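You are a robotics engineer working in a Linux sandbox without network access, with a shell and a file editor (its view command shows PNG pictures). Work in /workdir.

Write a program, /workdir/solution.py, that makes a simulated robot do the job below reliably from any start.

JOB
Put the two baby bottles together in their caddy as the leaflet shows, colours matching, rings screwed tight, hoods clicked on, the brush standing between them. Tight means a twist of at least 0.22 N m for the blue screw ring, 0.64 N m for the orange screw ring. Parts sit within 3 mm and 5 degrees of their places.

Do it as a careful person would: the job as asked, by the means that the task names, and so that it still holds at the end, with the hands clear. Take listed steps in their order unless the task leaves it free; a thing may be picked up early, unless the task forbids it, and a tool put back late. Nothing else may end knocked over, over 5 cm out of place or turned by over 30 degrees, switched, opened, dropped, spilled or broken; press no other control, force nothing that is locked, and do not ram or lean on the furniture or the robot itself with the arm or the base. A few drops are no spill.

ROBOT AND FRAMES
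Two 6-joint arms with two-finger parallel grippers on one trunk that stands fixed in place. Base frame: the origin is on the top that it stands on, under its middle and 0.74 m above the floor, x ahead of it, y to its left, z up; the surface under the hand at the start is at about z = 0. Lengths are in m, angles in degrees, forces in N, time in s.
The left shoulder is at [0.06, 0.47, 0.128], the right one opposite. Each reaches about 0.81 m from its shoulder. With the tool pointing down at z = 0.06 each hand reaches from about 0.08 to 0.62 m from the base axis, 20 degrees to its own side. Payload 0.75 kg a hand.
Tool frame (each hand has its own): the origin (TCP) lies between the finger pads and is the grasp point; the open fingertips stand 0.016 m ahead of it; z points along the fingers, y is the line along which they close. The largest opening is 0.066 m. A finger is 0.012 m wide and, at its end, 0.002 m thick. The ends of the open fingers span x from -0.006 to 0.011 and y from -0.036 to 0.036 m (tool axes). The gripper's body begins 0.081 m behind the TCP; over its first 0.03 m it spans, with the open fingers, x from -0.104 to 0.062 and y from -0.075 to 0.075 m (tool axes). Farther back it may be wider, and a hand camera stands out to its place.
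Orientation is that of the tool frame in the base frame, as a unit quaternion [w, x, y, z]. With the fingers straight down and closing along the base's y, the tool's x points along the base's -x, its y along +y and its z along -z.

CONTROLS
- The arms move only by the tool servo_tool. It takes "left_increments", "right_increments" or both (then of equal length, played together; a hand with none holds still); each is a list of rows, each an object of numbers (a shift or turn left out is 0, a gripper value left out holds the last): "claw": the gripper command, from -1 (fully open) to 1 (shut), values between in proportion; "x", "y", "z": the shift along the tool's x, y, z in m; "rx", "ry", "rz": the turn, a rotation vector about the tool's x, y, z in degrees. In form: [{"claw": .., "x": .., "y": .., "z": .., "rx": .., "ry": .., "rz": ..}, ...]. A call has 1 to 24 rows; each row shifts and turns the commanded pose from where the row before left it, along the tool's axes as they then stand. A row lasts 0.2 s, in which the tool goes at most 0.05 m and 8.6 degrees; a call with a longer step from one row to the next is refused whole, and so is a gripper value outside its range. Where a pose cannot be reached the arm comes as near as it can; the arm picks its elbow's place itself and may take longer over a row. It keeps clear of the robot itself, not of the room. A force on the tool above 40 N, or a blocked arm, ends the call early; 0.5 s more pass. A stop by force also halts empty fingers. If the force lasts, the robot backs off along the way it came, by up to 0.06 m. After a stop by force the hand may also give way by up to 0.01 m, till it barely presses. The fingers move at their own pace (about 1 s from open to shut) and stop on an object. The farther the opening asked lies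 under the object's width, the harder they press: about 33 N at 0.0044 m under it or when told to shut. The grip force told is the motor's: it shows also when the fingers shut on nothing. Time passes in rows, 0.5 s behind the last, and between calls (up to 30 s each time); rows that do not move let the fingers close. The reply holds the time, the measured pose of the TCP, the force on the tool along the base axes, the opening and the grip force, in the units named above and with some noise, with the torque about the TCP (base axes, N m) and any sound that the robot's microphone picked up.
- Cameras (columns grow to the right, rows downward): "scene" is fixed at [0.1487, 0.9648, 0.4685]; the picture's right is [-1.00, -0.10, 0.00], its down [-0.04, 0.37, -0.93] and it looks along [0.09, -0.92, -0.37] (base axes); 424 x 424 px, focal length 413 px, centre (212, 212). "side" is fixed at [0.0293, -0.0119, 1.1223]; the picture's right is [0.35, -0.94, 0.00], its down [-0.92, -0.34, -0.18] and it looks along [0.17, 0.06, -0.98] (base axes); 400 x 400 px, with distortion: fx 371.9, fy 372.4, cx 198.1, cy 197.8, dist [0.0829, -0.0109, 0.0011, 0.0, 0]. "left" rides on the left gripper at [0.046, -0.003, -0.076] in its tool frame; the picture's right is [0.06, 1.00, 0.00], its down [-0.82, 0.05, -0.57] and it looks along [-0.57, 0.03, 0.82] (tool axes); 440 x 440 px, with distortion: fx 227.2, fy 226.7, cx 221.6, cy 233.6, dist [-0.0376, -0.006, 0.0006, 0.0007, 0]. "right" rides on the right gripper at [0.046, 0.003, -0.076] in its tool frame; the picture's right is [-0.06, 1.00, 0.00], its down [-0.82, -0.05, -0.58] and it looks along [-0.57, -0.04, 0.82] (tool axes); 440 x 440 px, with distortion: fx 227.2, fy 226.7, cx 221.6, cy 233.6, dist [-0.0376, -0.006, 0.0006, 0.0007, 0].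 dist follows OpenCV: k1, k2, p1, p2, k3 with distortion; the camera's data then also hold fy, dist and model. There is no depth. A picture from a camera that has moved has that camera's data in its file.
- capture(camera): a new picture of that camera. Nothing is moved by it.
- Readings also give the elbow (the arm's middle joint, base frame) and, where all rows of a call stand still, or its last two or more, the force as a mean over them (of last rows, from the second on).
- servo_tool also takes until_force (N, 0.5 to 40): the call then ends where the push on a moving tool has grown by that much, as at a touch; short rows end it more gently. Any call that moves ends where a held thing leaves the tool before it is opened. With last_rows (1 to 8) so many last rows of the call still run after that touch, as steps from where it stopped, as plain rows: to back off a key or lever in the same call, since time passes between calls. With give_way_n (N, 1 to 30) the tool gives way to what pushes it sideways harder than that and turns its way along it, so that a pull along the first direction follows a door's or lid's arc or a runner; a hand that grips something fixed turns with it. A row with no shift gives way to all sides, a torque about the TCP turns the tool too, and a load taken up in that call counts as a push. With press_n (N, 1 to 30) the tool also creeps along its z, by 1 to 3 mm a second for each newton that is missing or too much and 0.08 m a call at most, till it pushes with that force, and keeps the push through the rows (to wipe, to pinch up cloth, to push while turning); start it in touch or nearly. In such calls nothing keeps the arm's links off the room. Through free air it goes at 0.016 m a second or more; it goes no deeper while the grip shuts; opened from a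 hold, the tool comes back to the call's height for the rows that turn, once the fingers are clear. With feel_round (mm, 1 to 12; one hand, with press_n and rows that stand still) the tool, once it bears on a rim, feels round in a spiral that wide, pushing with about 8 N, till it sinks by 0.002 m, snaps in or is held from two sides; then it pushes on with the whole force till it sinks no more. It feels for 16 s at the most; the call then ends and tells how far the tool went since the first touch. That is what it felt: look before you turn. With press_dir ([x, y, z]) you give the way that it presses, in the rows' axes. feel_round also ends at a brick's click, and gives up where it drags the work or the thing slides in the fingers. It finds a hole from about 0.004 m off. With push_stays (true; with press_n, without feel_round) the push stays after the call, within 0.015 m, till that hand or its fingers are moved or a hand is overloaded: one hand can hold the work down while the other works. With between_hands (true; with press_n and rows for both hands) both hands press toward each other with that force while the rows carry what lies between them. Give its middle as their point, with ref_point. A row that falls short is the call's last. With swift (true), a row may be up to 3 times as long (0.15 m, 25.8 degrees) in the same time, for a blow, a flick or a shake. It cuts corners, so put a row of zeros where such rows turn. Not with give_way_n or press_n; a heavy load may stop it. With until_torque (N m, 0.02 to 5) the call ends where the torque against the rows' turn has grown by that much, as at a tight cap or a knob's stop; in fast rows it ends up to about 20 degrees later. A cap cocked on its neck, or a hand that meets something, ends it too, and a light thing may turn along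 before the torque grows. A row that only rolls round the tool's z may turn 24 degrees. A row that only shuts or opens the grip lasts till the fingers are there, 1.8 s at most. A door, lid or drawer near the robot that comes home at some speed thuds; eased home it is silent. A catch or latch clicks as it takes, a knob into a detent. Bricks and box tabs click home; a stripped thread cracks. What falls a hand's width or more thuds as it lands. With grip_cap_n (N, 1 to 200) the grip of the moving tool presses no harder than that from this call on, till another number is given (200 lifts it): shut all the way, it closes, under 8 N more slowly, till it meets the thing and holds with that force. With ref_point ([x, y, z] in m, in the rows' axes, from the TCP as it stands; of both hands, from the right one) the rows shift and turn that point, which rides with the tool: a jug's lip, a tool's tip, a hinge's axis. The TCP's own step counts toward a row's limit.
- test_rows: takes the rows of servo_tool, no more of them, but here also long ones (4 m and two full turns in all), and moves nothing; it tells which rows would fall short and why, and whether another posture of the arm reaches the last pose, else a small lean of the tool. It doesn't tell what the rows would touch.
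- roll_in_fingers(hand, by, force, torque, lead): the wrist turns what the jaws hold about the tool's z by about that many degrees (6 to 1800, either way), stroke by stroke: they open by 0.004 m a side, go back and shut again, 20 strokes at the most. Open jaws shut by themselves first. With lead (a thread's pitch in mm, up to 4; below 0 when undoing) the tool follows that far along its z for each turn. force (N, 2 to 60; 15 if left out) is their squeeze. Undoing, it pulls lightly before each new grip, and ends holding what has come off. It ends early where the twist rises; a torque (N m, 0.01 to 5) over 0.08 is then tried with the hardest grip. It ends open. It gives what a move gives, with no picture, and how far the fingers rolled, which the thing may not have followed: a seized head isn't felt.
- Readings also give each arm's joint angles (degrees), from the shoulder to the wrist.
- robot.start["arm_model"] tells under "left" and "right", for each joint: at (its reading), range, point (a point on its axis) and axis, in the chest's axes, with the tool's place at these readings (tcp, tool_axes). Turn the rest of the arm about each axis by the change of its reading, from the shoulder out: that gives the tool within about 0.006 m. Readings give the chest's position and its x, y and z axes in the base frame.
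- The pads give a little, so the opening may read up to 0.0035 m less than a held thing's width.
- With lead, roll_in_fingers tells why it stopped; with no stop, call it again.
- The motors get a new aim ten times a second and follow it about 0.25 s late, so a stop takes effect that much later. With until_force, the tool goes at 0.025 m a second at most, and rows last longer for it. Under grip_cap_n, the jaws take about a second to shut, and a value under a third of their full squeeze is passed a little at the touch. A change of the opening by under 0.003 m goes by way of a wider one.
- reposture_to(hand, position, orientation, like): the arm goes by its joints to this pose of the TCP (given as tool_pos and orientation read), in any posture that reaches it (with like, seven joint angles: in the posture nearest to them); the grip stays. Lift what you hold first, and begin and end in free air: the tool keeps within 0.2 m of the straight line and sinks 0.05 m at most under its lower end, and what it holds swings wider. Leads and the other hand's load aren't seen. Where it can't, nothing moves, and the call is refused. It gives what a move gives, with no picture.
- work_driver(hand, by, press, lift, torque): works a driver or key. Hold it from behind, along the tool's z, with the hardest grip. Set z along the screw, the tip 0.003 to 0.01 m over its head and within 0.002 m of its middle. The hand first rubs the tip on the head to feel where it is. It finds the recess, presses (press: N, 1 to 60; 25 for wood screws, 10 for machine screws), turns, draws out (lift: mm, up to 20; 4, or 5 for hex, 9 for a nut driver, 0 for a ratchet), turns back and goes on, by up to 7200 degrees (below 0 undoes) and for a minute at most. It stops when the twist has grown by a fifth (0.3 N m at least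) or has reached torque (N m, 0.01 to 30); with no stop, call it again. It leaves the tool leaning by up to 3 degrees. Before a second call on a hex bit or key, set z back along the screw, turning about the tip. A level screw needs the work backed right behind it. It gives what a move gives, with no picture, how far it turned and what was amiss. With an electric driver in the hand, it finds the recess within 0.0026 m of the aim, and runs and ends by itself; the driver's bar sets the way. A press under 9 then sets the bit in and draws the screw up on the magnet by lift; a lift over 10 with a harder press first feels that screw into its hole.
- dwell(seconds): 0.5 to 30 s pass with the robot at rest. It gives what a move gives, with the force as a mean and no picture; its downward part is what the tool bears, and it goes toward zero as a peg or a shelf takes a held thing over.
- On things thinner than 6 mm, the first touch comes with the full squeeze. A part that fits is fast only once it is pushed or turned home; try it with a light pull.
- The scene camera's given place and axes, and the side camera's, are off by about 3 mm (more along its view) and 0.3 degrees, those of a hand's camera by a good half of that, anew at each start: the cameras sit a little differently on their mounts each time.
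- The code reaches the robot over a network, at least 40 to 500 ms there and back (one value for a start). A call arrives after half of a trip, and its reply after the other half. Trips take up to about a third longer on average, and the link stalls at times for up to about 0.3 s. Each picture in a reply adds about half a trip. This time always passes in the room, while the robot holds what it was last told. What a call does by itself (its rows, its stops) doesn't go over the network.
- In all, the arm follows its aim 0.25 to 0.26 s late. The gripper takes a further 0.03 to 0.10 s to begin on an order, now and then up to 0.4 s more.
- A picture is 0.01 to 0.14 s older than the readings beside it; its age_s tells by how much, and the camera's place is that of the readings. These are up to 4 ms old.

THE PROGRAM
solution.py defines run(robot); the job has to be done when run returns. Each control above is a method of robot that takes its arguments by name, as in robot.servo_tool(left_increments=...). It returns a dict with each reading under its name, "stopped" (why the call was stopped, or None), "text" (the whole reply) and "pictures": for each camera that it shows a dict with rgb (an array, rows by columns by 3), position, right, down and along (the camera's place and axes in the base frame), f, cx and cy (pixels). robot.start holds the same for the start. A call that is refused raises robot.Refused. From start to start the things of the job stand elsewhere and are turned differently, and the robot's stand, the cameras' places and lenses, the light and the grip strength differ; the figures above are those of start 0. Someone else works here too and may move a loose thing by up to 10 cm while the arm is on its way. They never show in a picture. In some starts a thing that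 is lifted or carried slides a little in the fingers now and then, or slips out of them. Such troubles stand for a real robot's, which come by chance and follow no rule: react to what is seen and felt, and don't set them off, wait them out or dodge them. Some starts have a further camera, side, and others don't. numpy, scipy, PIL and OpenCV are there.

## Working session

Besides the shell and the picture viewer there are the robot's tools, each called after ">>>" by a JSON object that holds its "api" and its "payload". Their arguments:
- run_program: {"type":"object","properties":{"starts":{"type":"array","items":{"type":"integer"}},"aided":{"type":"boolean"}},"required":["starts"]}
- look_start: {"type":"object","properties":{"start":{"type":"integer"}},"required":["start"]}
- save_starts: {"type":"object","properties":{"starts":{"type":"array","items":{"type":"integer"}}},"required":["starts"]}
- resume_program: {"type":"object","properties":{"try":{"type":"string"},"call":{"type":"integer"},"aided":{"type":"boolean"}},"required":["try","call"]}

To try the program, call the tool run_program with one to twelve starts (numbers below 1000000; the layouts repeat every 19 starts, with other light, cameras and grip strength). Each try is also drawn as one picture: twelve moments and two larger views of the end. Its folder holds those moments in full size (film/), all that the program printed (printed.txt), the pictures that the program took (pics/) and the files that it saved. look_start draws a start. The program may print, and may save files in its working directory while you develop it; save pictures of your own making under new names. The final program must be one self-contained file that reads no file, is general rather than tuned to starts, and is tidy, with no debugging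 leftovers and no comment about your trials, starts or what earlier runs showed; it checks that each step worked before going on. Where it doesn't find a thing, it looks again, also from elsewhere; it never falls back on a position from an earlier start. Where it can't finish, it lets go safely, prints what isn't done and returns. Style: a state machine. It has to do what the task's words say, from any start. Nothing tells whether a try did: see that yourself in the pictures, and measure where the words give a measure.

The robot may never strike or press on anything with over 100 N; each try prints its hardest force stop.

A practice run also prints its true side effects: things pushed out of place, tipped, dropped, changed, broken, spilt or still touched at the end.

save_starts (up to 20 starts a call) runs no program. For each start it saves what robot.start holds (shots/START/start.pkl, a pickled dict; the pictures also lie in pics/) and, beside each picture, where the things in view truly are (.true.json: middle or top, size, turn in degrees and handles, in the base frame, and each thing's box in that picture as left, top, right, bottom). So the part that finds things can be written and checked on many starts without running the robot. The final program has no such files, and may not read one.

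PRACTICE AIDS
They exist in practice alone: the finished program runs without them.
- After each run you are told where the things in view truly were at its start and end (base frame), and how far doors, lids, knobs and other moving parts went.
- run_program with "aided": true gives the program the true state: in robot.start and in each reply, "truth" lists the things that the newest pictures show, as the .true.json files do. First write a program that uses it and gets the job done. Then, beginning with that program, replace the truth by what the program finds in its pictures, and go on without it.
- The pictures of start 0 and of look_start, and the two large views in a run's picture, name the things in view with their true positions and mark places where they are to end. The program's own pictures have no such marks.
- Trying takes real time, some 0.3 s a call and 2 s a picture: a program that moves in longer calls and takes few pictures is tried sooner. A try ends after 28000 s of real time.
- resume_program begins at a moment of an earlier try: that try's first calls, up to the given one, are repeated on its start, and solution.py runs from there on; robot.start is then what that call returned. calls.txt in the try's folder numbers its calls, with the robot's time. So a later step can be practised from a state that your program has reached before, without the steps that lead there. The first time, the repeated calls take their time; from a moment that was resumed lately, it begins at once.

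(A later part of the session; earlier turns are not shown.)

```bash
cd /workdir; cat src/c_shapes.py src/d_space.py src/e_view.py
```

```text
# -------------------------------------------------------------------------------------- shapes


class Lathe:
    """A round shape from its profile: (radius, height) in mm, from the foot upward.

    Each of the pieces names the first and last profile point of a convex part of the solid.
    """

    def __init__(self, profile, pieces, lying=None, height=None):
        self.profile = np.array(profile, float) / 1000
        self.height = self.profile[-1, 1] if height is None else height
        self.radius = self.profile[:, 0].max()
        self.lying = lying
        self.pieces = [self.bounding_planes(self.profile[a:b + 1]) for a, b in pieces]
        if height is not None:
            self.pieces.append(self.bounding_planes(np.array([[0.009, self.profile[-1, 1]], [0.009, height]])))
        closed = np.vstack([[0, self.profile[0, 1]], self.profile, [0, self.profile[-1, 1]]])
        steps = np.diff(closed, axis=0)
        self.slopes = np.arctan2(-steps[:, 0], steps[:, 1])

    @staticmethod
    def bounding_planes(profile):
        slopes = {0.0} | {round(float(np.arctan2(a[0] - b[0], b[1] - a[1])), 1)
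                          for a, b in zip(profile, profile[1:]) if b[1] - a[1] > 0.004}
        planes = [[0, 0, 1, profile[:, 1].max()], [0, 0, -1, -profile[:, 1].min()]]
        for slope in slopes:
            c, s = np.cos(slope), np.sin(slope)
            planes += [[c * np.cos(a), c * np.sin(a), s, (profile @ [c, s]).max()] for a in np.arange(12) * np.pi / 6]
        return np.array(planes)

    @functools.lru_cache(None)
    def marks(self, spacing):
        """Points spread along the flanks (radius, height, slope) and around the rims."""
        flanks, rims = [], []
        for a, b, slope in zip(self.profile, self.profile[1:], self.slopes[1:]):
            count = int(round(norm(b - a) / spacing)) * (np.cos(slope) > 1e-3)
            flanks += [(*(a + (b - a) * (i + 0.5) / count), slope) for i in range(count)]
        for (r, h), below, above in zip(self.profile, self.slopes, self.slopes[1:]):
            count = int(2 * np.pi * r / spacing) * (above > below)
            rims += [(r, h, (i + 0.5) * 2 * np.pi / count, below, above) for i in range(count)]
        return np.reshape(flanks, (-1, 3)).T, np.reshape(rims, (-1, 5)).T

    def outline(self, eye, spacing):
        """Points and normals where rays from the eye graze the shape, all in its own frame."""
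        distance, bearing = max(np.hypot(eye[0], eye[1]), 1e-6), np.arctan2(eye[1], eye[0])
        (r, h, slope), rims = self.marks(1.25 ** round(np.log(spacing) / np.log(1.25)))
        c = (r + np.tan(slope) * (h - eye[2])) / distance
        flank = np.array([r, h, np.arccos(np.clip(c, -1, 1)), slope])[:, np.abs(c) < 1]
        r, h, around, below, above = rims
        slope = np.arctan((distance * np.cos(around) - r) / (h - eye[2] + 1e-9))
        rim = np.array([r, h, around, slope])[:, (slope > below) & (slope < above)]
        r, h, around, slope = np.hstack([flank, flank * [[1], [1], [-1], [1]], rim])
        c, s = np.cos(around + bearing), np.sin(around + bearing)
        points, normals = np.array([r * c, r * s, h]).T, np.array([np.cos(slope) * c, np.cos(slope) * s, np.sin(slope)]).T
        outermost = ~self.pierced(eye, points + 0.0008 * normals)
        return points[outermost], normals[outermost]

    def pierced(self, eye, points):
        """Which of the rays from the eye through the points meet the shape."""
        rays = points - eye
        crossings = eye[:2] + ((self.profile[:, 1] - eye[2]) / (rays[:, 2:] + 1e-9))[..., None] * rays[:, None, :2]
        nearest = eye - rays * (rays[:, :2] @ eye[:2] / (norm(rays[:, :2]) ** 2 + 1e-12))[:, None]
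        return (norm(crossings) < self.profile[:, 0]).any(1) | (norm(nearest[:, :2]) < self.radius_at(nearest[:, 2]))

    def radius_at(self, height):
        return np.interp(height, self.profile[:, 1] + 1e-9 * np.arange(len(self.profile)), self.profile[:, 0], 0, 0)

    def lowest(self, axis):
        """How far the shape reaches below its foot when its axis points this way."""
        return float((self.profile @ [norm(axis[:2]), -axis[2]]).max())

    def balls(self):
        """Balls that roughly fill the shape, as rows of x, y, z, radius."""
        balls = []
        for h in np.linspace(0.004, self.height - 0.004, int(self.height / 0.014) + 2):
            r = max(self.radius_at(h - 0.004), self.radius_at(h + 0.004), 0.006)
            balls += [[0, 0, h, r]] if r < 0.01 else [[*((r - 0.007) * flat(a))[:2], h, 0.007] for a in np.arange(8) * np.pi / 4]
        return np.array(balls)


class Block:
    """A convex prism: a section in y and z (mm, anticlockwise), drawn out along x."""

    def __init__(self, length, section):
        section, half = np.array(section, float) / 1000, length / 2000
        self.height, self.radius = section[:, 1].max(), half
        steps = unit(np.roll(section, -1, 0) - section)
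        sides = np.c_[np.zeros(len(section)), steps[:, 1], -steps[:, 0]]
        ends = np.array([[1.0, 0, 0], [-1.0, 0, 0]])
        self.pieces = [np.c_[np.vstack([sides, ends]), np.r_[np.sum(sides[:, 1:] * section, 1), half, half]]]
        self.edges = []
        for i, (a, b) in enumerate(zip(section, np.roll(section, -1, 0))):
            self.edges.append((np.r_[-half, a], np.r_[half, a], sides[i - 1], sides[i]))
            self.edges += [(np.r_[end[0] * half, a], np.r_[end[0] * half, b], sides[i], end) for end in ends]

    def outline(self, eye, spacing):
        points, normals = [], []
        for a, b, one, other in self.edges:
            if (one @ (eye - a)) * (other @ (eye - a)) < 0:
                count = max(2, int(norm(b - a) / spacing / 2))
                normal = unit(cross(b - a, eye - a))
                points.append(a + np.outer((np.arange(count) + 0.5) / count, b - a))
                normals.append(np.tile(normal * np.sign(normal @ (one + other)), (count, 1)))
        return np.vstack(points), np.vstack(normals)


SHAPES = {
    "bottle": Lathe([(24.6, 0), (27.1, 4), (27.1, 93), (21.6, 102), (21.6, 118)], [(0, 3), (3, 4)], lying=(1, 2)),
    "tube": Lathe([(3.8, 0), (3.8, 62), (21, 62), (21, 71), (11.5, 71), (11.5, 75)], [(0, 1), (2, 3), (4, 5)], lying=(0, 2)),
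    "teat": Lathe([(21, 0), (21, 3), (16.8, 3), (16.8, 15), (14.8, 21.5), (6.5, 28), (5.5, 32), (6.3, 38), (4, 44)],
                  [(0, 1), (2, 5), (5, 8)], lying=(1, 7)),
    "ring": Lathe([(27.7, 0), (27.7, 19.5), (25.3, 19.5), (25.3, 28)], [(0, 1), (2, 3)], lying=(0, 1)),
    "hood": Lathe([(28, 0), (28, 18), (23.7, 37), (14.2, 50)], [(0, 3)], lying=(1, 2)),
    "brush": Lathe([(7.6, 0), (7.6, 109), (2, 115)], [(0, 2)], lying=(0, 1), height=0.152),
    "print": Lathe([(30, 0), (30, 0.5)], [(0, 1)]),
    "caddy": Block(220, [(-42, 0), (42, 0), (42, 30), (-42, 30)]),
    "stand": Block(150, [(-28, 0), (28, 0), (28, 70), (-28, 70)]),
    "leaflet": Block(420, [(-96, 0), (96, 0), (62, 265)]),
    "trunk": Lathe([(50, 0), (50, 40), (36, 60), (36, 120)], [(0, 2), (2, 3)]),
    "pole": Lathe([(26, 0), (26, 700)], [(0, 1)]),
    "arm base": Lathe([(105, 0), (105, 22), (68, 22), (68, 190)], [(0, 1), (2, 3)]),
}


class Thing:
    """Something on the table, with the place of its foot and its axes once it is found."""

    def __init__(self, kind, colour=None, foot=None, axes=None):
        self.kind, self.colour, self.shape = kind, colour, SHAPES[kind]
        self.foot, self.axes = foot, np.eye(3) if axes is None else axes

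    def __str__(self):
        return f"{self.colour} {self.kind}"

    @property
    def axis(self):
        return self.axes[:, 2]

    @property
    def middle(self):
        return self.foot + self.axis * self.shape.height / 2

    def centre_at(self, height):
        return self.foot + self.axis * (height - self.foot[2]) / self.axis[2]

    def at(self, foot, axes=None):
        return Thing(self.kind, self.colour, foot, self.axes if axes is None else axes)

    def move_to(self, pose):
        self.foot, self.axes = pose.foot, pose.axes


class Solids:
    """The convex pieces of some things, for distances and lines of sight."""

    def __init__(self, things):
        pieces = [(piece[:, :3] @ t.axes.T, piece[:, 3], t.foot) for t in things for piece in t.shape.pieces]
        self.normals = np.vstack([normals for normals, _, _ in pieces]).astype(np.float32)
        self.offsets = np.concatenate([offsets + normals @ foot for normals, offsets, foot in pieces]).astype(np.float32)
        self.starts = np.cumsum([0] + [len(offsets) for _, offsets, _ in pieces[:-1]])

    def heights(self, points):
        return self.normals @ points.T.astype(np.float32) - self.offsets[:, None]

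    def distance(self, points):
        return np.maximum.reduceat(self.heights(points), self.starts).min(0)

    def hide(self, eye, points, margin=0.0):
        """Which of the points cannot be seen from the eye."""
        near, far = self.heights(eye[None]) - margin, self.heights(points) - margin
        crossing = near / np.where(np.abs(near - far) < 1e-9, 1e-9, near - far)
        entry = np.where(near > 0, np.where(far > 0, 2.0, crossing), 0.0)
        leave = np.where((near <= 0) & (far > 0), crossing, 1.0)
        return (np.maximum.reduceat(entry, self.starts) < np.minimum.reduceat(leave, self.starts)).any(0)


FIXTURES = [Thing("trunk", foot=np.zeros(3)), Thing("pole", foot=np.array([0.0, 0.0, 0.08]), axes=about_y(-18 * DEG)),
            *(Thing("arm base", foot=SHOULDER[side] * [1, 1, 0]) for side in SIDES)]

FINGER_BALLS = np.array([(x, y, z, r) for xs, y, z, r in (
    ((-2, 2.5, 7), 2, 13.5, 2.5), ((-2, 7), 4, 6, 4), ((-3, 7), 6.5, -3, 6.5), ((-6, 9), 11, -14, 10),
    ((-11, 11), 13, -28, 12), ((-16, 16), 15, -45, 13), ((-10, 10), 17, -60, 14)) for x in xs]) / 1000
BRACKET_BALLS = np.array([(-58, 0, -120, 22)] + [(x, y, z, 20) for x, z in ((-82, -114), (-102, -108)) for y in (-10, 10)]) / 1000
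PALM_BALLS = np.array([(x, y, -83, 18) for x in (-9, 6) for y in range(-63, 64, 21)] + [
    (-14, 0, -112, 36), (49, 0, -79, 14), (30, 0, -82, 10), (0, 0, -145, 30), (0, 0, -175, 32), (0, 0, -200, 36)]) / 1000
LINK_RADII = np.r_[0.045, 0.045, np.linspace(0.05, 0.032, 8)]
LINKS = len(LINK_RADII)
BRACKET = slice(LINKS, LINKS + len(BRACKET_BALLS))
FINGERS = slice(BRACKET.stop + len(PALM_BALLS), BRACKET.stop + len(PALM_BALLS) + 2 * len(FINGER_BALLS))


def hand_balls(gap):
    """Balls that cover a hand, in its tool frame: first the bracket, last the fingers."""
    finger = FINGER_BALLS + [0, gap / 2, 0, 0]
    return np.vstack([BRACKET_BALLS, PALM_BALLS, finger, finger * [1, -1, 1, 1]])


def placed(balls, p, R):
    return np.c_[balls[:, :3] @ R.T + p, balls[:, 3]]


def arm_balls(chain, q, hand):
    """Balls that cover an arm in the base frame: first its long links, then those of the hand."""
    elbow, wrist, p, R, _ = chain.links(q)
    centres = np.vstack([elbow + np.outer([0.4, 0.2], chain.shoulder - elbow), elbow + np.outer(np.linspace(0, 0.88, 8), wrist - elbow)])
    return np.vstack([np.c_[centres, LINK_RADII], placed(hand, p, R)])


def ball_gaps(a, b):
    return norm(a[..., :, None, :3] - b[..., None, :, :3]) - a[..., :, None, 3] - b[..., None, :, 3]


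# ------------------------------------------------------------------------------------ planning

TRANSIT_MARGIN = 0.03
JOINT_LEVER = np.array([0.55, 0.55, 0.45, 0.22, 0.22, 0.12])


def mirrored(side, q):
    """A posture given for the left arm, for the arm of this side."""
    return q if side == "left" else q * [-1, 1, 1, -1, 1, -1]


def travel(a, b):
    """Roughly how far the hand sweeps between two postures."""
    return float(norm((b - a) * JOINT_LEVER))


def raised(q, by):
    """The posture leaned back at the shoulder, with the hand turned as little as may be."""
    higher = np.clip(q + np.array([0, -1, 0.35, 0, 0.65, 0]) * by, JOINT_LOW + 0.03, JOINT_HIGH - 0.03)
    higher[4] = max(higher[4], STRAIGHT_WRIST) if q[4] > 0 else min(higher[4], -STRAIGHT_WRIST)
    return higher


class Space:
    """The room that one arm has among the things, the fixtures, the table and the other arm."""

    def __init__(self, chain, hand, things, other):
        self.chain, self.hand, self.other = chain, hand, other
        self.solids = Solids(FIXTURES + things)

    def gaps(self, postures, table=0.0):
        """For each posture and each ball of the arm, the distance to the nearest obstacle."""
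        balls = np.array([arm_balls(self.chain, q, self.hand) for q in postures])
        gaps = self.solids.distance(balls[..., :3].reshape(-1, 3)).reshape(balls.shape[:2])
        gaps = np.minimum(gaps, balls[..., 2] - table) - balls[..., 3]
        centre = balls[..., :3].mean((0, 1))
        reach = norm(balls[..., :3] - centre).max() + 0.2
        near = self.other[norm(self.other[:, :3] - centre) < reach]
        if len(near):
            gaps = np.minimum(gaps, ball_gaps(balls, near).min(-1) - 0.005)
        gaps[:, BRACKET] = np.minimum(gaps[:, BRACKET], ball_gaps(balls[:, BRACKET], balls[:, :LINKS]).min(-1) + TRANSIT_MARGIN)
        return gaps

    def shortfall(self, corners):
        """How far a way falls short of the margin, which grows with the distance from its ends."""
        path, distances = [corners[0]], [0.0]
        for a, b in zip(corners, corners[1:]):
            count = int(travel(a, b) / 0.025) + 1
            path += [a + (b - a) * (i + 1) / count for i in range(count)]
            distances += [distances[-1] + travel(a, b) * (i + 1) / count for i in range(count)]
        gaps, distances = self.gaps(path).min(1), np.array(distances)
        wanted = np.minimum(gaps[0] + 0.15 * distances, gaps[-1] + 0.15 * (distances[-1] - distances))
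        if gaps.min() < min(0.01, gaps[0] - 0.002, gaps[-1] - 0.002):
            return np.inf
        return (np.minimum(wanted - 0.002, TRANSIT_MARGIN) - gaps).max()

    def route(self, start, goal):
        """The corners of a free way from one posture to another, or None."""
        lifts = np.array([8, 18, 32]) * DEG
        options = [[]] + [[raised(start + (goal - start) * t, by)] for t in (0, 0.5, 1) for by in lifts]
        options += [[raised(start, a), raised(goal, b)] for a in lifts for b in lifts]
        for by in lifts[1:]:
            a, b = raised(start, by), raised(goal, by)
            high = raised(np.r_[(a[0] + b[0]) / 2, np.array([-20, 85]) * DEG, (a[3:] + b[3:]) / 2], 0)
            options += [[a, high, b], [a, np.r_[a[:5], b[5]], b], [a, np.r_[b[:5], a[5]], b],
                        [a, np.r_[a[0], high[1:3], a[3:]], np.r_[b[0], high[1:3], b[3:]], b]]
        ways = sorted(([start, *vias, goal] for vias in options), key=lambda w: sum(map(travel, w, w[1:])))
        best, least = None, np.inf
        for way in ways:
            shortfall = self.shortfall(way)
            if shortfall <= 0:
                return way[1:]
            if shortfall < least:
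                best, least = way[1:], shortfall
        return best


# -------------------------------------------------------------------------------------- vision

TABLE_SPOTS = np.array([[x, y, 0.0] for x in np.arange(0, 0.46, 0.015) for y in np.arange(-0.45, 0.46, 0.015)])
STAR = unit(np.array([v for v in itertools.product((-1, 0, 1), repeat=3) if any(v)], float))

# Against the table's grey: the hues of a colour (degrees), and the saturations where it begins and ends.
COLOURS = {"blue": (105, 165, 0.11, 9), "green": (-172, -135, 0.14, 9), "purple": (30, 70, 0.25, 9),
           "orange": (-66, -5, 0.2, 9), "wood": (-78, -56, 0.3, 1.2), "cream": (-100, -56, 0.08, 0.47)}


def ramp(values, middle, width):
    return np.clip((values - middle) / width + 0.5, 0, 1)


def chroma(rgb):
    level = np.log(rgb + 8)
    return level[..., ::2] - level[..., 1:2]


def sample(image, pixels):
    """The image's values at an array of (column, row) positions."""
    listed = pixels.reshape(-1, 2).astype(np.float32)
    rows = listed[None] if 0 < len(listed) < 30000 else np.resize(listed, (len(listed) // 1024 + 1, 1024, 2))
    values = cv2.remap(image, rows, None, cv2.INTER_LINEAR, borderMode=cv2.BORDER_CONSTANT)
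    return values.reshape(-1, *image.shape[2:])[:len(listed)].reshape(pixels.shape[:-1] + image.shape[2:])


class View:
    """A picture of a hand camera, with the place that it was taken from."""

    def __init__(self, picture, side, joints, gap, errors):
        self.side, self.joints = side, joints
        self.rgb = picture["rgb"].astype(np.float32)
        self.focal = np.array([picture["f"], picture.get("fy", picture["f"])])
        self.centre = np.array([picture["cx"], picture["cy"]]) - 0.5
        self.dist = np.array(picture.get("dist", np.zeros(5)), float)
        p, R = Chain(side).pose(joints)
        axes = Rotation.from_matrix(np.array([picture["right"], picture["down"], picture["along"]]).T).as_matrix()
        self.mount = R.T @ (picture["position"] - p), R.T @ axes
        self.place(errors)
        self.open = self.beside_fingers(gap)
        darkest = self.rgb.min(2)
        self.grey, self.colours = np.zeros(2), {}
        self.tints = self.rgb @ np.array([[0.1, 0.1, 0.1], [0.7, -0.7, 0], [0.4, 0.4, -0.8]], np.float32).T
        self.white = darkest / np.percentile(darkest[self.open > 0], 90)

    def place(self, errors):
        """Corrects the camera's place by the errors of its arm."""
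        self.tool = p, R = Chain(self.side, errors[12:]).pose(self.joints + errors[:6])
        self.eye, self.axes = p + R @ (self.mount[0] + errors[9:12]), R @ turn(errors[6:9]) @ self.mount[1]

    def project(self, points):
        local = (points - self.eye) @ self.axes
        depth = np.maximum(local[..., 2], 1e-4)
        x, y = local[..., 0] / depth, local[..., 1] / depth
        k1, k2, p1, p2, k3 = self.dist
        r2 = np.minimum(x * x + y * y, 3.0)
        radial = 1 + r2 * (k1 + r2 * (k2 + r2 * k3))
        return np.stack([x * radial + 2 * p1 * x * y + p2 * (r2 + 2 * x * x),
                         y * radial + 2 * p2 * x * y + p1 * (r2 + 2 * y * y)], -1) * self.focal + self.centre

    def rays(self, pixels):
        normalised = (pixels - self.centre) / self.focal
        straight = cv2.undistortPoints(normalised.reshape(-1, 1, 2), np.eye(3), self.dist).reshape(-1, 2)
        return unit(np.c_[straight, np.ones(len(straight))] @ self.axes.T)

    def beside_fingers(self, gap):
        """A mask of the picture that is one where no finger stands in the way."""
        mask = np.zeros(self.rgb.shape[:2], np.uint8)
        mask[3:-3, 3:-3] = 1
        for finger in np.split(placed(hand_balls(gap)[-2 * len(FINGER_BALLS):], *self.tool), 2):
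            for a in range(0, len(finger) - 3, 2):
                balls = finger[a:a + 5]
                rims = self.project(balls[:, None, :3] + balls[:, None, 3:] * STAR).reshape(-1, 2)
                cv2.fillConvexPoly(mask, cv2.convexHull(np.clip(rims, -2000, 2000).astype(np.int32)), 0)
        return mask.astype(np.float32)

    def table_chroma(self):
        pixels = self.project(TABLE_SPOTS)
        return chroma(sample(self.rgb, pixels[sample(self.open, pixels) > 0.99]))

    def colour(self, name):
        """How well each pixel matches a colour, from nought to one."""
        if name not in self.colours:
            first, last, weakest, strongest = COLOURS[name]
            red, blue = np.moveaxis(chroma(cv2.GaussianBlur(self.rgb, (0, 0), 0.6)) - self.grey, -1, 0)
            hue, saturation = np.arctan2(blue, red) / DEG, np.hypot(red, blue)
            match = ramp(hue, first, 8) * ramp(-hue, -last, 8) * ramp(saturation, weakest, 0.6 * weakest)
            match *= ramp(-saturation, -strongest, 0.1) * ramp(self.rgb.max(2), 30, 20)
            self.colours[name] = (match * self.open).astype(np.float32)
        return self.colours[name]

    def edge_lines(self, points, tangents, normals):
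        """Where points of an edge lie in the picture, and the picture's directions across it."""
        pixels, onward, outside = self.project(np.array([points, points + 1e-4 * tangents, points + 1e-4 * normals]))
        along = unit(onward - pixels)
        across = along[:, ::-1] * [-1, 1]
        return pixels, across * np.sign(np.sum((outside - pixels) * across, 1))[:, None]
```

```bash
cd /workdir; cat src/f_calib.py src/g_find.py
```

```text
WELL_OFFSET = {"blue": -0.068, "orange": 0.068}
CADDY_TOP = 0.03
ERROR_SPREAD = np.r_[np.array([0.7, 0.4, 0.3, 2.5, 1.5, 2.5, 0.15, 0.15, 0.15]) * DEG, [0.0015] * 3,
                     0.0045, 0.003, 0.001, 0.3 * DEG, 0.3 * DEG]
READING_SPREAD = np.full(6, 0.06 * DEG)


def caddy_lines():
    """The edges on the caddy's top: points, normals out of its white face, and their bias in pixels."""
    points, normals = [], []
    circles = [(x, radius, out, 48) for x in WELL_OFFSET.values() for radius, out in ((0.0363, -1), (0.03185, 1))]
    for x, radius, out, count in circles + [(0.0, 0.0081, -1, 14)]:
        around = np.array([flat(2 * np.pi * i / count) for i in range(count)])
        points.append([x, 0, CADDY_TOP + (0.0004 if x else 0)] + radius * around)
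        normals.append(out * around)
    round_ones = sum(map(len, points))
    for sign in (1, -1):
        points += [np.linspace([-0.105, sign * 0.0419, CADDY_TOP], [0.105, sign * 0.0419, CADDY_TOP], 36),
                   np.linspace([sign * 0.1098, -0.038, CADDY_TOP], [sign * 0.1098, 0.038, CADDY_TOP], 16)]
        normals += [np.tile([0.0, sign, 0], (36, 1)), np.tile([sign, 0.0, 0], (16, 1))]
    points = np.vstack(points)
    return points, np.vstack(normals), np.where(np.arange(len(points)) < round_ones, -0.2, 0.26)


CADDY_POINTS, CADDY_NORMALS, CADDY_BIAS = caddy_lines()


def annulus(inner, outer, cell):
    reach = int(outer / cell) + 1
    radius = np.hypot(*np.mgrid[-reach:reach + 1, -reach:reach + 1]) * cell
    kernel = ((radius >= inner) & (radius <= outer)).astype(np.float32)
    return kernel / kernel.sum()


def well_rings(view, cell=0.003):
    """Where the blue and the orange ring of the caddy seem to lie, seen from above, or None."""
    grid = np.moveaxis(np.mgrid[-0.02:0.55:cell, -0.42:0.42:cell, CADDY_TOP:1:1][..., 0], 0, -1)
    pixels = view.project(grid)
    rgb = sample(view.rgb, pixels)
    known = sample(view.open, pixels) * (unit(view.eye - grid)[..., 2] > 0.5)
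    if known.sum() < 2000:
        return None
    tint = (rgb[..., 0] - rgb[..., 2]) / (rgb[..., 0] + rgb[..., 2] + 30)
    tint -= np.median(tint[known > 0.5])
    peaks = []
    for sign in (-1, 1):
        strength = (np.clip(sign * tint - 0.05, 0, 0.25) * known).astype(np.float32)
        ring, inside, outside = (cv2.filter2D(strength, -1, annulus(a, b, cell)) for a, b in ((0.03, 0.038), (0, 0.024), (0.043, 0.048)))
        score = ring - 2 * inside - outside
        best = (score == cv2.dilate(score, np.ones((11, 11)))) & (score > 0.03)
        peaks.append(list(zip(score[best], grid[best])))
    pairs = [(min(a, b), one, other) for a, one in peaks[0] for b, other in peaks[1] if abs(norm(one - other) - 0.136) < 0.014]
    return np.array(max(pairs, key=lambda pair: pair[0])[1:]) if pairs else None


def steepest(profiles, steps, reach):
    """Where each profile falls most steeply, near its middle by preference, and by how much."""
    falls, steps = profiles[:, :-4] - profiles[:, 4:], steps[2:-2]
    best = np.argmax(falls * np.exp(-0.5 * (steps / (1.3 * reach)) ** 2), 1)
    inner = np.clip(best, 1, len(steps) - 2)
    a, b, c = (falls[np.arange(len(falls)), inner + i] for i in (-1, 0, 1))
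    shift = np.clip(0.5 * (a - c) / np.minimum(a - 2 * b + c, -1e-9), -1, 1)
    return steps[inner] + shift * (steps[1] - steps[0]), np.where(best == inner, b, 0)


def caddy_edges(view, caddy, reach, drift=0, solids=None):
    """The caddy's edges near where they are expected: which ones, their pixels and directions.

    The last value tells how many of them should be in sight.
    """
    points = CADDY_POINTS @ caddy.axes.T + caddy.foot
    tangents = cross(UP, CADDY_NORMALS) @ caddy.axes.T
    pixels, across = view.edge_lines(points, tangents, CADDY_NORMALS @ caddy.axes.T)
    seen = np.ones(len(points), bool) if solids is None else ~solids.hide(view.eye, points + 0.001 * UP, 0.002)
    if drift:
        shifted = pixels + np.mgrid[-drift:drift + 1, -drift:drift + 1].reshape(2, -1, 1).transpose(1, 2, 0)
        falls = np.clip(sample(view.white, shifted - across) - sample(view.white, shifted + across), -0.3, 0.3)
        pixels = shifted[np.argmax((falls * sample(view.open, shifted) * seen).sum(1))]
    steps = np.arange(-reach - 1, reach + 1.01, 0.5)
    offsets, falls = steepest(sample(view.white, pixels[:, None] + steps[:, None] * across[:, None]), steps, reach)
    pixels = pixels + (offsets - CADDY_BIAS)[:, None] * across
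    seen &= sample(view.open, pixels) > 0.99
    found = seen & (falls > 0.15)
    return found, pixels[found], across[found], seen.sum()


def caddy_at(place):
    return Thing("caddy", foot=np.array([place[0], place[1], 0.0]), axes=about_z(place[2]))


def slopes_of(function, x, steps):
    """A function's values and their derivatives."""
    values = function(x)
    return values, np.array([(function(x + step) - values) / step.sum() for step in np.diag(steps)]).T


def caddy_misses(view, place, points, pixels, across):
    caddy = caddy_at(place)
    return np.sum((view.project(points @ caddy.axes.T + caddy.foot) - pixels) * across, 1)


def tracked_caddy(caddy, views, solids):
    """Fits the caddy near where it was. Returns it, the edge points that fit and those in sight."""
    start = place = np.r_[caddy.foot[:2], np.arctan2(caddy.axes[1, 0], caddy.axes[0, 0])]
    stiffness = np.array([0.004, 0.004, 1.5 * DEG]) ** -2
    for reach, drift, noise in ((2, 4, 1.0), (2, 0, 0.6), (1.5, 0, 0.4)):
        H, g, fitting, in_sight = np.diag(stiffness), stiffness * (place - start), 0, 0
        for view in views:
            found, pixels, across, seen = caddy_edges(view, caddy_at(place), reach, drift, solids)
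            r, J = slopes_of(lambda x: caddy_misses(view, x, CADDY_POINTS[found], pixels, across), place, np.full(3, 1e-5))
            weight = 0.2 / (noise ** 2 + r ** 2)
            H, g = H + J.T * weight @ J, g + J.T * weight @ r
            fitting, in_sight = fitting + np.sum(np.abs(r) < 0.8), in_sight + seen
        place = place - np.linalg.solve(H, g)
    return caddy_at(place), fitting, in_sight


class Calibration:
    """Fits the errors of both arms and the caddy's place to all pictures that show the caddy."""

    def __init__(self, views):
        self.views = views
        self.spread = np.r_[ERROR_SPREAD, ERROR_SPREAD, 1.0, 1.0, 10.0, np.tile(READING_SPREAD, len(views))]
        self.x = np.zeros(len(self.spread))
        self.caddy, self.errors, self.support = None, None, {}

    def columns(self, i):
        first = 17 * SIDES.index(self.views[i].side)
        return np.r_[first:first + 17, 34:37, 37 + 6 * i:43 + 6 * i]

    def unknowns(self, i):
        """The arm's errors at one view, followed by the caddy's place."""
        x = self.x[self.columns(i)]
        return np.r_[x[:6] + x[20:], x[6:20]]

    def adjust(self, sightings, noise):
        """One robust least-squares step on sightings: points of the caddy, pixels, directions."""
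        H, g = np.diag(self.spread ** -2), self.x / self.spread ** 2
        for i, (points, pixels, across) in sightings.items():
            def misses(x, view=self.views[i]):
                view.place(x[:17])
                return caddy_misses(view, x[17:], points, pixels, across)
            r, J = slopes_of(misses, self.unknowns(i), np.full(20, 1e-5))
            J, weight = np.c_[J, J[:, :6]], 1 / (noise ** 2 + r ** 2 / 2)
            H[np.ix_(self.columns(i), self.columns(i))] += J.T * weight @ J
            g[self.columns(i)] += J.T * weight @ r
            self.support[i] = int((np.abs(r) < 2 * noise).sum())
        self.x -= np.linalg.solve(H, g)
        self.caddy = caddy_at(self.x[34:37])
        self.errors = dict(zip(SIDES, np.split(self.x[:34], 2)))
        for i, view in enumerate(self.views):
            view.place(self.unknowns(i)[:17])

    def solve(self):
        """Returns whether both arms saw the caddy often enough."""
        for view in self.views:
            view.place(np.zeros(17))
        rings = {i: pair for i, pair in enumerate(map(well_rings, self.views)) if pair is not None}
        if not rings:
            return False
        usual = max(rings.values(), key=lambda a: sum(norm(a - b).max() < 0.06 for b in rings.values()))
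        self.x[34:37] = *usual.mean(0)[:2], np.arctan2(*(usual[1] - usual[0])[1::-1])
        centres = np.repeat([[x, 0, CADDY_TOP] for x in WELL_OFFSET.values()], 2, 0)
        sightings = {i: (centres, np.repeat(self.views[i].project(pair), 2, 0), np.tile(np.eye(2), (2, 1)))
                     for i, pair in rings.items() if norm(pair - usual).max() < 0.08}
        for noise in (20, 8, 3, 1.5):
            self.adjust(sightings, noise)
        for reach, drift, noise in ((2, 9, 1.0), (2, 4, 0.7), (2, 2, 0.5), (1.5, 0, 0.3), (1.5, 0, 0.25)):
            edges = {i: caddy_edges(view, self.caddy, reach, drift) for i, view in enumerate(self.views)}
            self.support = {}
            for _ in range(2):
                self.adjust({i: (CADDY_POINTS[found], *rest) for i, (found, *rest, _) in edges.items() if found.sum() > 90}, noise)
        return all(sum(count > 100 for i, count in self.support.items() if self.views[i].side == side) >= 4 for side in SIDES)


ON_TABLE = np.array([0.02, 0.02, 1e-5, 1e-4, 1e-4, 0.4])
LOOSELY = np.array([0.01, 0.01, 0.006, 0.05, 0.05, 0.05])
IN_HAND = np.array([0.002, 0.0005, 0.002, 0.005, 0.04, 0.005])
SURELY_HELD = 0.0
PROBE_HEIGHTS = (0.013, 0.03, 0.064, 0.092)


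def outline_in(view, thing, solids, spacing):
    """The visible outline of a thing: its points, their pixels and the directions out of it."""
    scale = norm(thing.middle - view.eye) / view.focal[0]
    points, normals = thing.shape.outline((view.eye - thing.foot) @ thing.axes, spacing * scale)
    points, normals = points @ thing.axes.T + thing.foot, normals @ thing.axes.T
    if not len(points):
        return points, np.zeros((0, 2)), np.zeros((0, 2))
    pixels, across = view.edge_lines(points, unit(cross(points - view.eye, normals)), normals)
    seen = np.flatnonzero((sample(view.open, pixels) > 0.99) & ~solids.hide(view.eye, points + 0.001 * normals))
    seen = seen[np.unique(pixels[seen] // spacing @ [1, 1000], return_index=True)[1]]
    return points[seen], pixels[seen], across[seen]


def best_views(views, point, count):
    """The nearest views that have the point in the open."""
    showing = [view for view in views if sample(view.open, view.project(point + 0.02 * STAR)).mean() > 0.4]
    return sorted(showing, key=lambda view: norm(view.eye - point))[:count]


def slid_into_colour(thing, views, solids, reach, count=5, plane=np.eye(3)[:2]):
    """Slides a thing in a plane until its outline best encloses its colour; with a score."""
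    shifts = np.mgrid[-count:count + 1, -count:count + 1].reshape(2, -1).T * reach / count
    total, number = np.zeros(len(shifts)), np.zeros(len(shifts))
    for view in views:
        scale = norm(thing.middle - view.eye) / view.focal[0]
        points, pixels, across = outline_in(view, thing, solids, max(3.0, 0.005 / scale))
        if len(points):
            moves = view.project(points + 0.004 * plane[:, None]) - pixels
            pixels, gap = pixels + np.tensordot(shifts / 0.004, moves, 1), across * max(2.0, 0.7 * reach / count / scale)
            colour = view.colour(thing.colour)
            total += (sample(colour, pixels - gap) - sample(colour, pixels + gap)).sum(1)
            number += len(points)
    scores = total / (number + 10)
    return thing.at(thing.foot + shifts[scores.argmax()] @ plane), scores.max()


def colour_edges(view, colour, pixels, across, reach):
    """For each pixel: the offset to the colour's edge, how clear it is, and how well its sides match."""
    steps = np.arange(-reach - 3, reach + 3.01, 0.5)
    spots = pixels[:, None] + steps[:, None] * across[:, None]
    along = across[:, None, ::-1] * [1, -1]
    tints = sum(sample(view.tints, spots + shift * along) for shift in (-1, 0, 1)) / 3
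    match, steps = sample(view.colour(colour), spots), steps[6:-6]
    change = norm(tints[:, 8:-4] - tints[:, 4:-8]) * (sample(view.open, spots[:, 10:-2]) > 0.99)
    fitting = (0.1 + 0.9 * match[:, 2:-10]) * (1 - 0.7 * match[:, 12:])
    peaks = np.pad((change[:, 1:-1] >= change[:, :-2]) & (change[:, 1:-1] > change[:, 2:]), ((0, 0), (1, 1)))
    merit = peaks * fitting * np.minimum(change, 10 + 0.2 * change)
    best = np.clip(np.argmax(merit * np.exp(-0.5 * (steps / (1.2 * reach)) ** 2), 1), 1, len(steps) - 2)
    rows = np.arange(len(pixels))
    a, b, c = (change[rows, best + i] for i in (-1, 0, 1))
    offsets = steps[best] + 0.5 * np.clip(0.5 * (a - c) / np.minimum(a - 2 * b + c, -1e-6), -1, 1)
    return offsets, np.clip(merit[rows, best] / 6 - 0.15, 0, 1), np.minimum(1.6 * fitting[rows, best], 1)


def fitted(thing, views, solids, spread, reaches=(4, 2.5, 2, 2), frame=np.eye(3)):
    """Fits a thing's outline to the edges in the views, shifting and turning it within the spread.

    Returns it with its support: the share of its visible outline that lies on an edge.
    """
    x, pivot, start, support = np.zeros(6), thing.middle, thing, 0.0
    for reach in reaches:
        H, g, hits, shown = np.diag(spread ** -2.0), x / spread ** 2, 0.0, 12
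        for view in views:
            points, pixels, across = outline_in(view, thing, solids, 2.0)
            if len(points) < 5:
                continue
            offsets, clear, matching = colour_edges(view, thing.colour, pixels, across, reach)
            pull = np.sum((view.project(points + 1e-5 * np.eye(3)[:, None]) - pixels) * across, -1).T / 1e-5
            J = np.hstack([pull @ frame, cross(points - thing.middle, pull) @ frame])
            weight = 0.3 * clear / ((reach / 4) ** 2 + offsets ** 2)
            H, g = H + J.T * weight @ J, g - J.T * weight @ offsets
            hits, shown = hits + np.sum(clear * matching * np.exp(-0.5 * (offsets / 0.7) ** 2)), shown + len(points)
        x, support = x - np.linalg.solve(H, g), hits / shown
        swing = turn(frame @ x[3:])
        thing = start.at(pivot + frame @ x[:3] + swing @ (start.foot - pivot), swing @ start.axes)
    return thing, support


def colour_spots(colour, views, centre, reach, solids=None, heights=PROBE_HEIGHTS, cell=0.006):
    """Places on the table above which most of the views see a colour, the likeliest first."""
    low, high = np.maximum(centre[:2] - reach, [-0.1, -0.6]), np.minimum(centre[:2] + reach, [0.7, 0.6])
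    spots = []
    for height in heights:
        grid = np.moveaxis(np.mgrid[low[0]:high[0]:cell, low[1]:high[1]:cell, height:1:1][..., 0], 0, -1)
        votes, voters = np.zeros(grid.shape[:2], np.float32), np.full(grid.shape[:2], 0.02 * len(views) ** 1.5, np.float32)
        for view in views:
            pixels, weight = view.project(grid), np.minimum(0.4 / norm(grid - view.eye), 1.3) ** 2
            votes += weight * sample(view.colour(colour), pixels)
            voters += weight * sample(view.open, pixels)
        share = cv2.GaussianBlur(votes / voters, (0, 0), 0.009 / cell) - cv2.GaussianBlur(votes / voters, (0, 0), 0.045 / cell)
        peaks = (share == cv2.dilate(share, np.ones((7, 7)))) & (share > 0.12)
        spots += zip(share[peaks], grid[peaks])
    distinct = []
    for _, spot in sorted(spots, key=lambda s: -s[0]):
        if all(norm(spot[:2] - other[:2]) > 0.018 for other in distinct) and (solids is None or solids.distance(spot[None])[0] > 0):
            distinct.append(spot)
    return distinct


def resting(part, spot, axis):
    """The part at rest on the table with its middle above the spot."""
    foot = spot - axis * part.shape.height / 2
    return part.at(np.r_[foot[:2], part.shape.lowest(axis)], aligning(UP, axis))


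def rest_axes(part, fallen):
    """The directions that a part's axis can have on the table."""
    if not fallen:
        return [UP]
    (r0, h0), (r1, h1) = part.shape.profile[list(part.shape.lying)]
    rise = np.arctan2(r1 - r0, h1 - h0)
    return [-UP] * (part.kind != "brush") + [np.cos(rise) * flat(a) + np.sin(rise) * UP for a in np.arange(0, 360, 20) * DEG]


def guesses_at(part, spot, fallen):
    """The poses worth trying for a part at a spot, each with the freedom it has."""
    guesses = [(resting(part, spot, axis), ON_TABLE) for axis in rest_axes(part, fallen)]
    if part.kind == "tube" and not fallen:
        guesses.append((part.at(np.r_[spot[:2], 0.011]), LOOSELY))
    if part.kind == "brush" and not fallen:
        guesses = [(part.at(np.r_[spot[:2], 0.006]), ON_TABLE)]
    return guesses


def best_fit(guesses, views, solids, reach=0.024):
    """The best of some guessed poses of a thing after fitting it, with its support."""
    views = best_views(views, guesses[0][0].middle, 8)
    rough = [(*slid_into_colour(thing, views[:5], solids, reach), spread) for thing, spread in guesses]
    best = None, 0.0
    for thing, score, spread in sorted(rough, key=lambda r: -r[1])[:3]:
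        if score > 0.12:
            for finer in (reach, reach, reach / 6) if thing.kind == "stand" else (reach / 6,):
                thing, _ = slid_into_colour(thing, views, solids, finer, 4)
            best = max(best, fitted(thing, views, solids, spread), key=lambda fit: fit[1])
    return best


def held_fit(part, view, solids):
    """Fits a part between the fingers, where it may have slid or swung; with its support."""
    p, R = view.tool
    best = fitted(part, [view], solids, IN_HAND, (6, 4, 2.5, 2), R)
    if best[1] < SURELY_HELD:
        swings = [turn(R[:, 1] * angle) for angle in np.arange(-40, 41, 10) * DEG]
        rough = [slid_into_colour(part.at(p + swing @ (part.foot - p), swing @ part.axes), [view], solids, 0.014, 7, R.T[::2]) for swing in swings]
        for pose, _ in sorted(rough, key=lambda r: -r[1])[:3]:
            pose, support = fitted(pose, [view], solids, 2 * IN_HAND, (8, 6, 4, 2.5, 2), R)
            best = (pose, support) if support > best[1] + 0.1 else best
    return best
```

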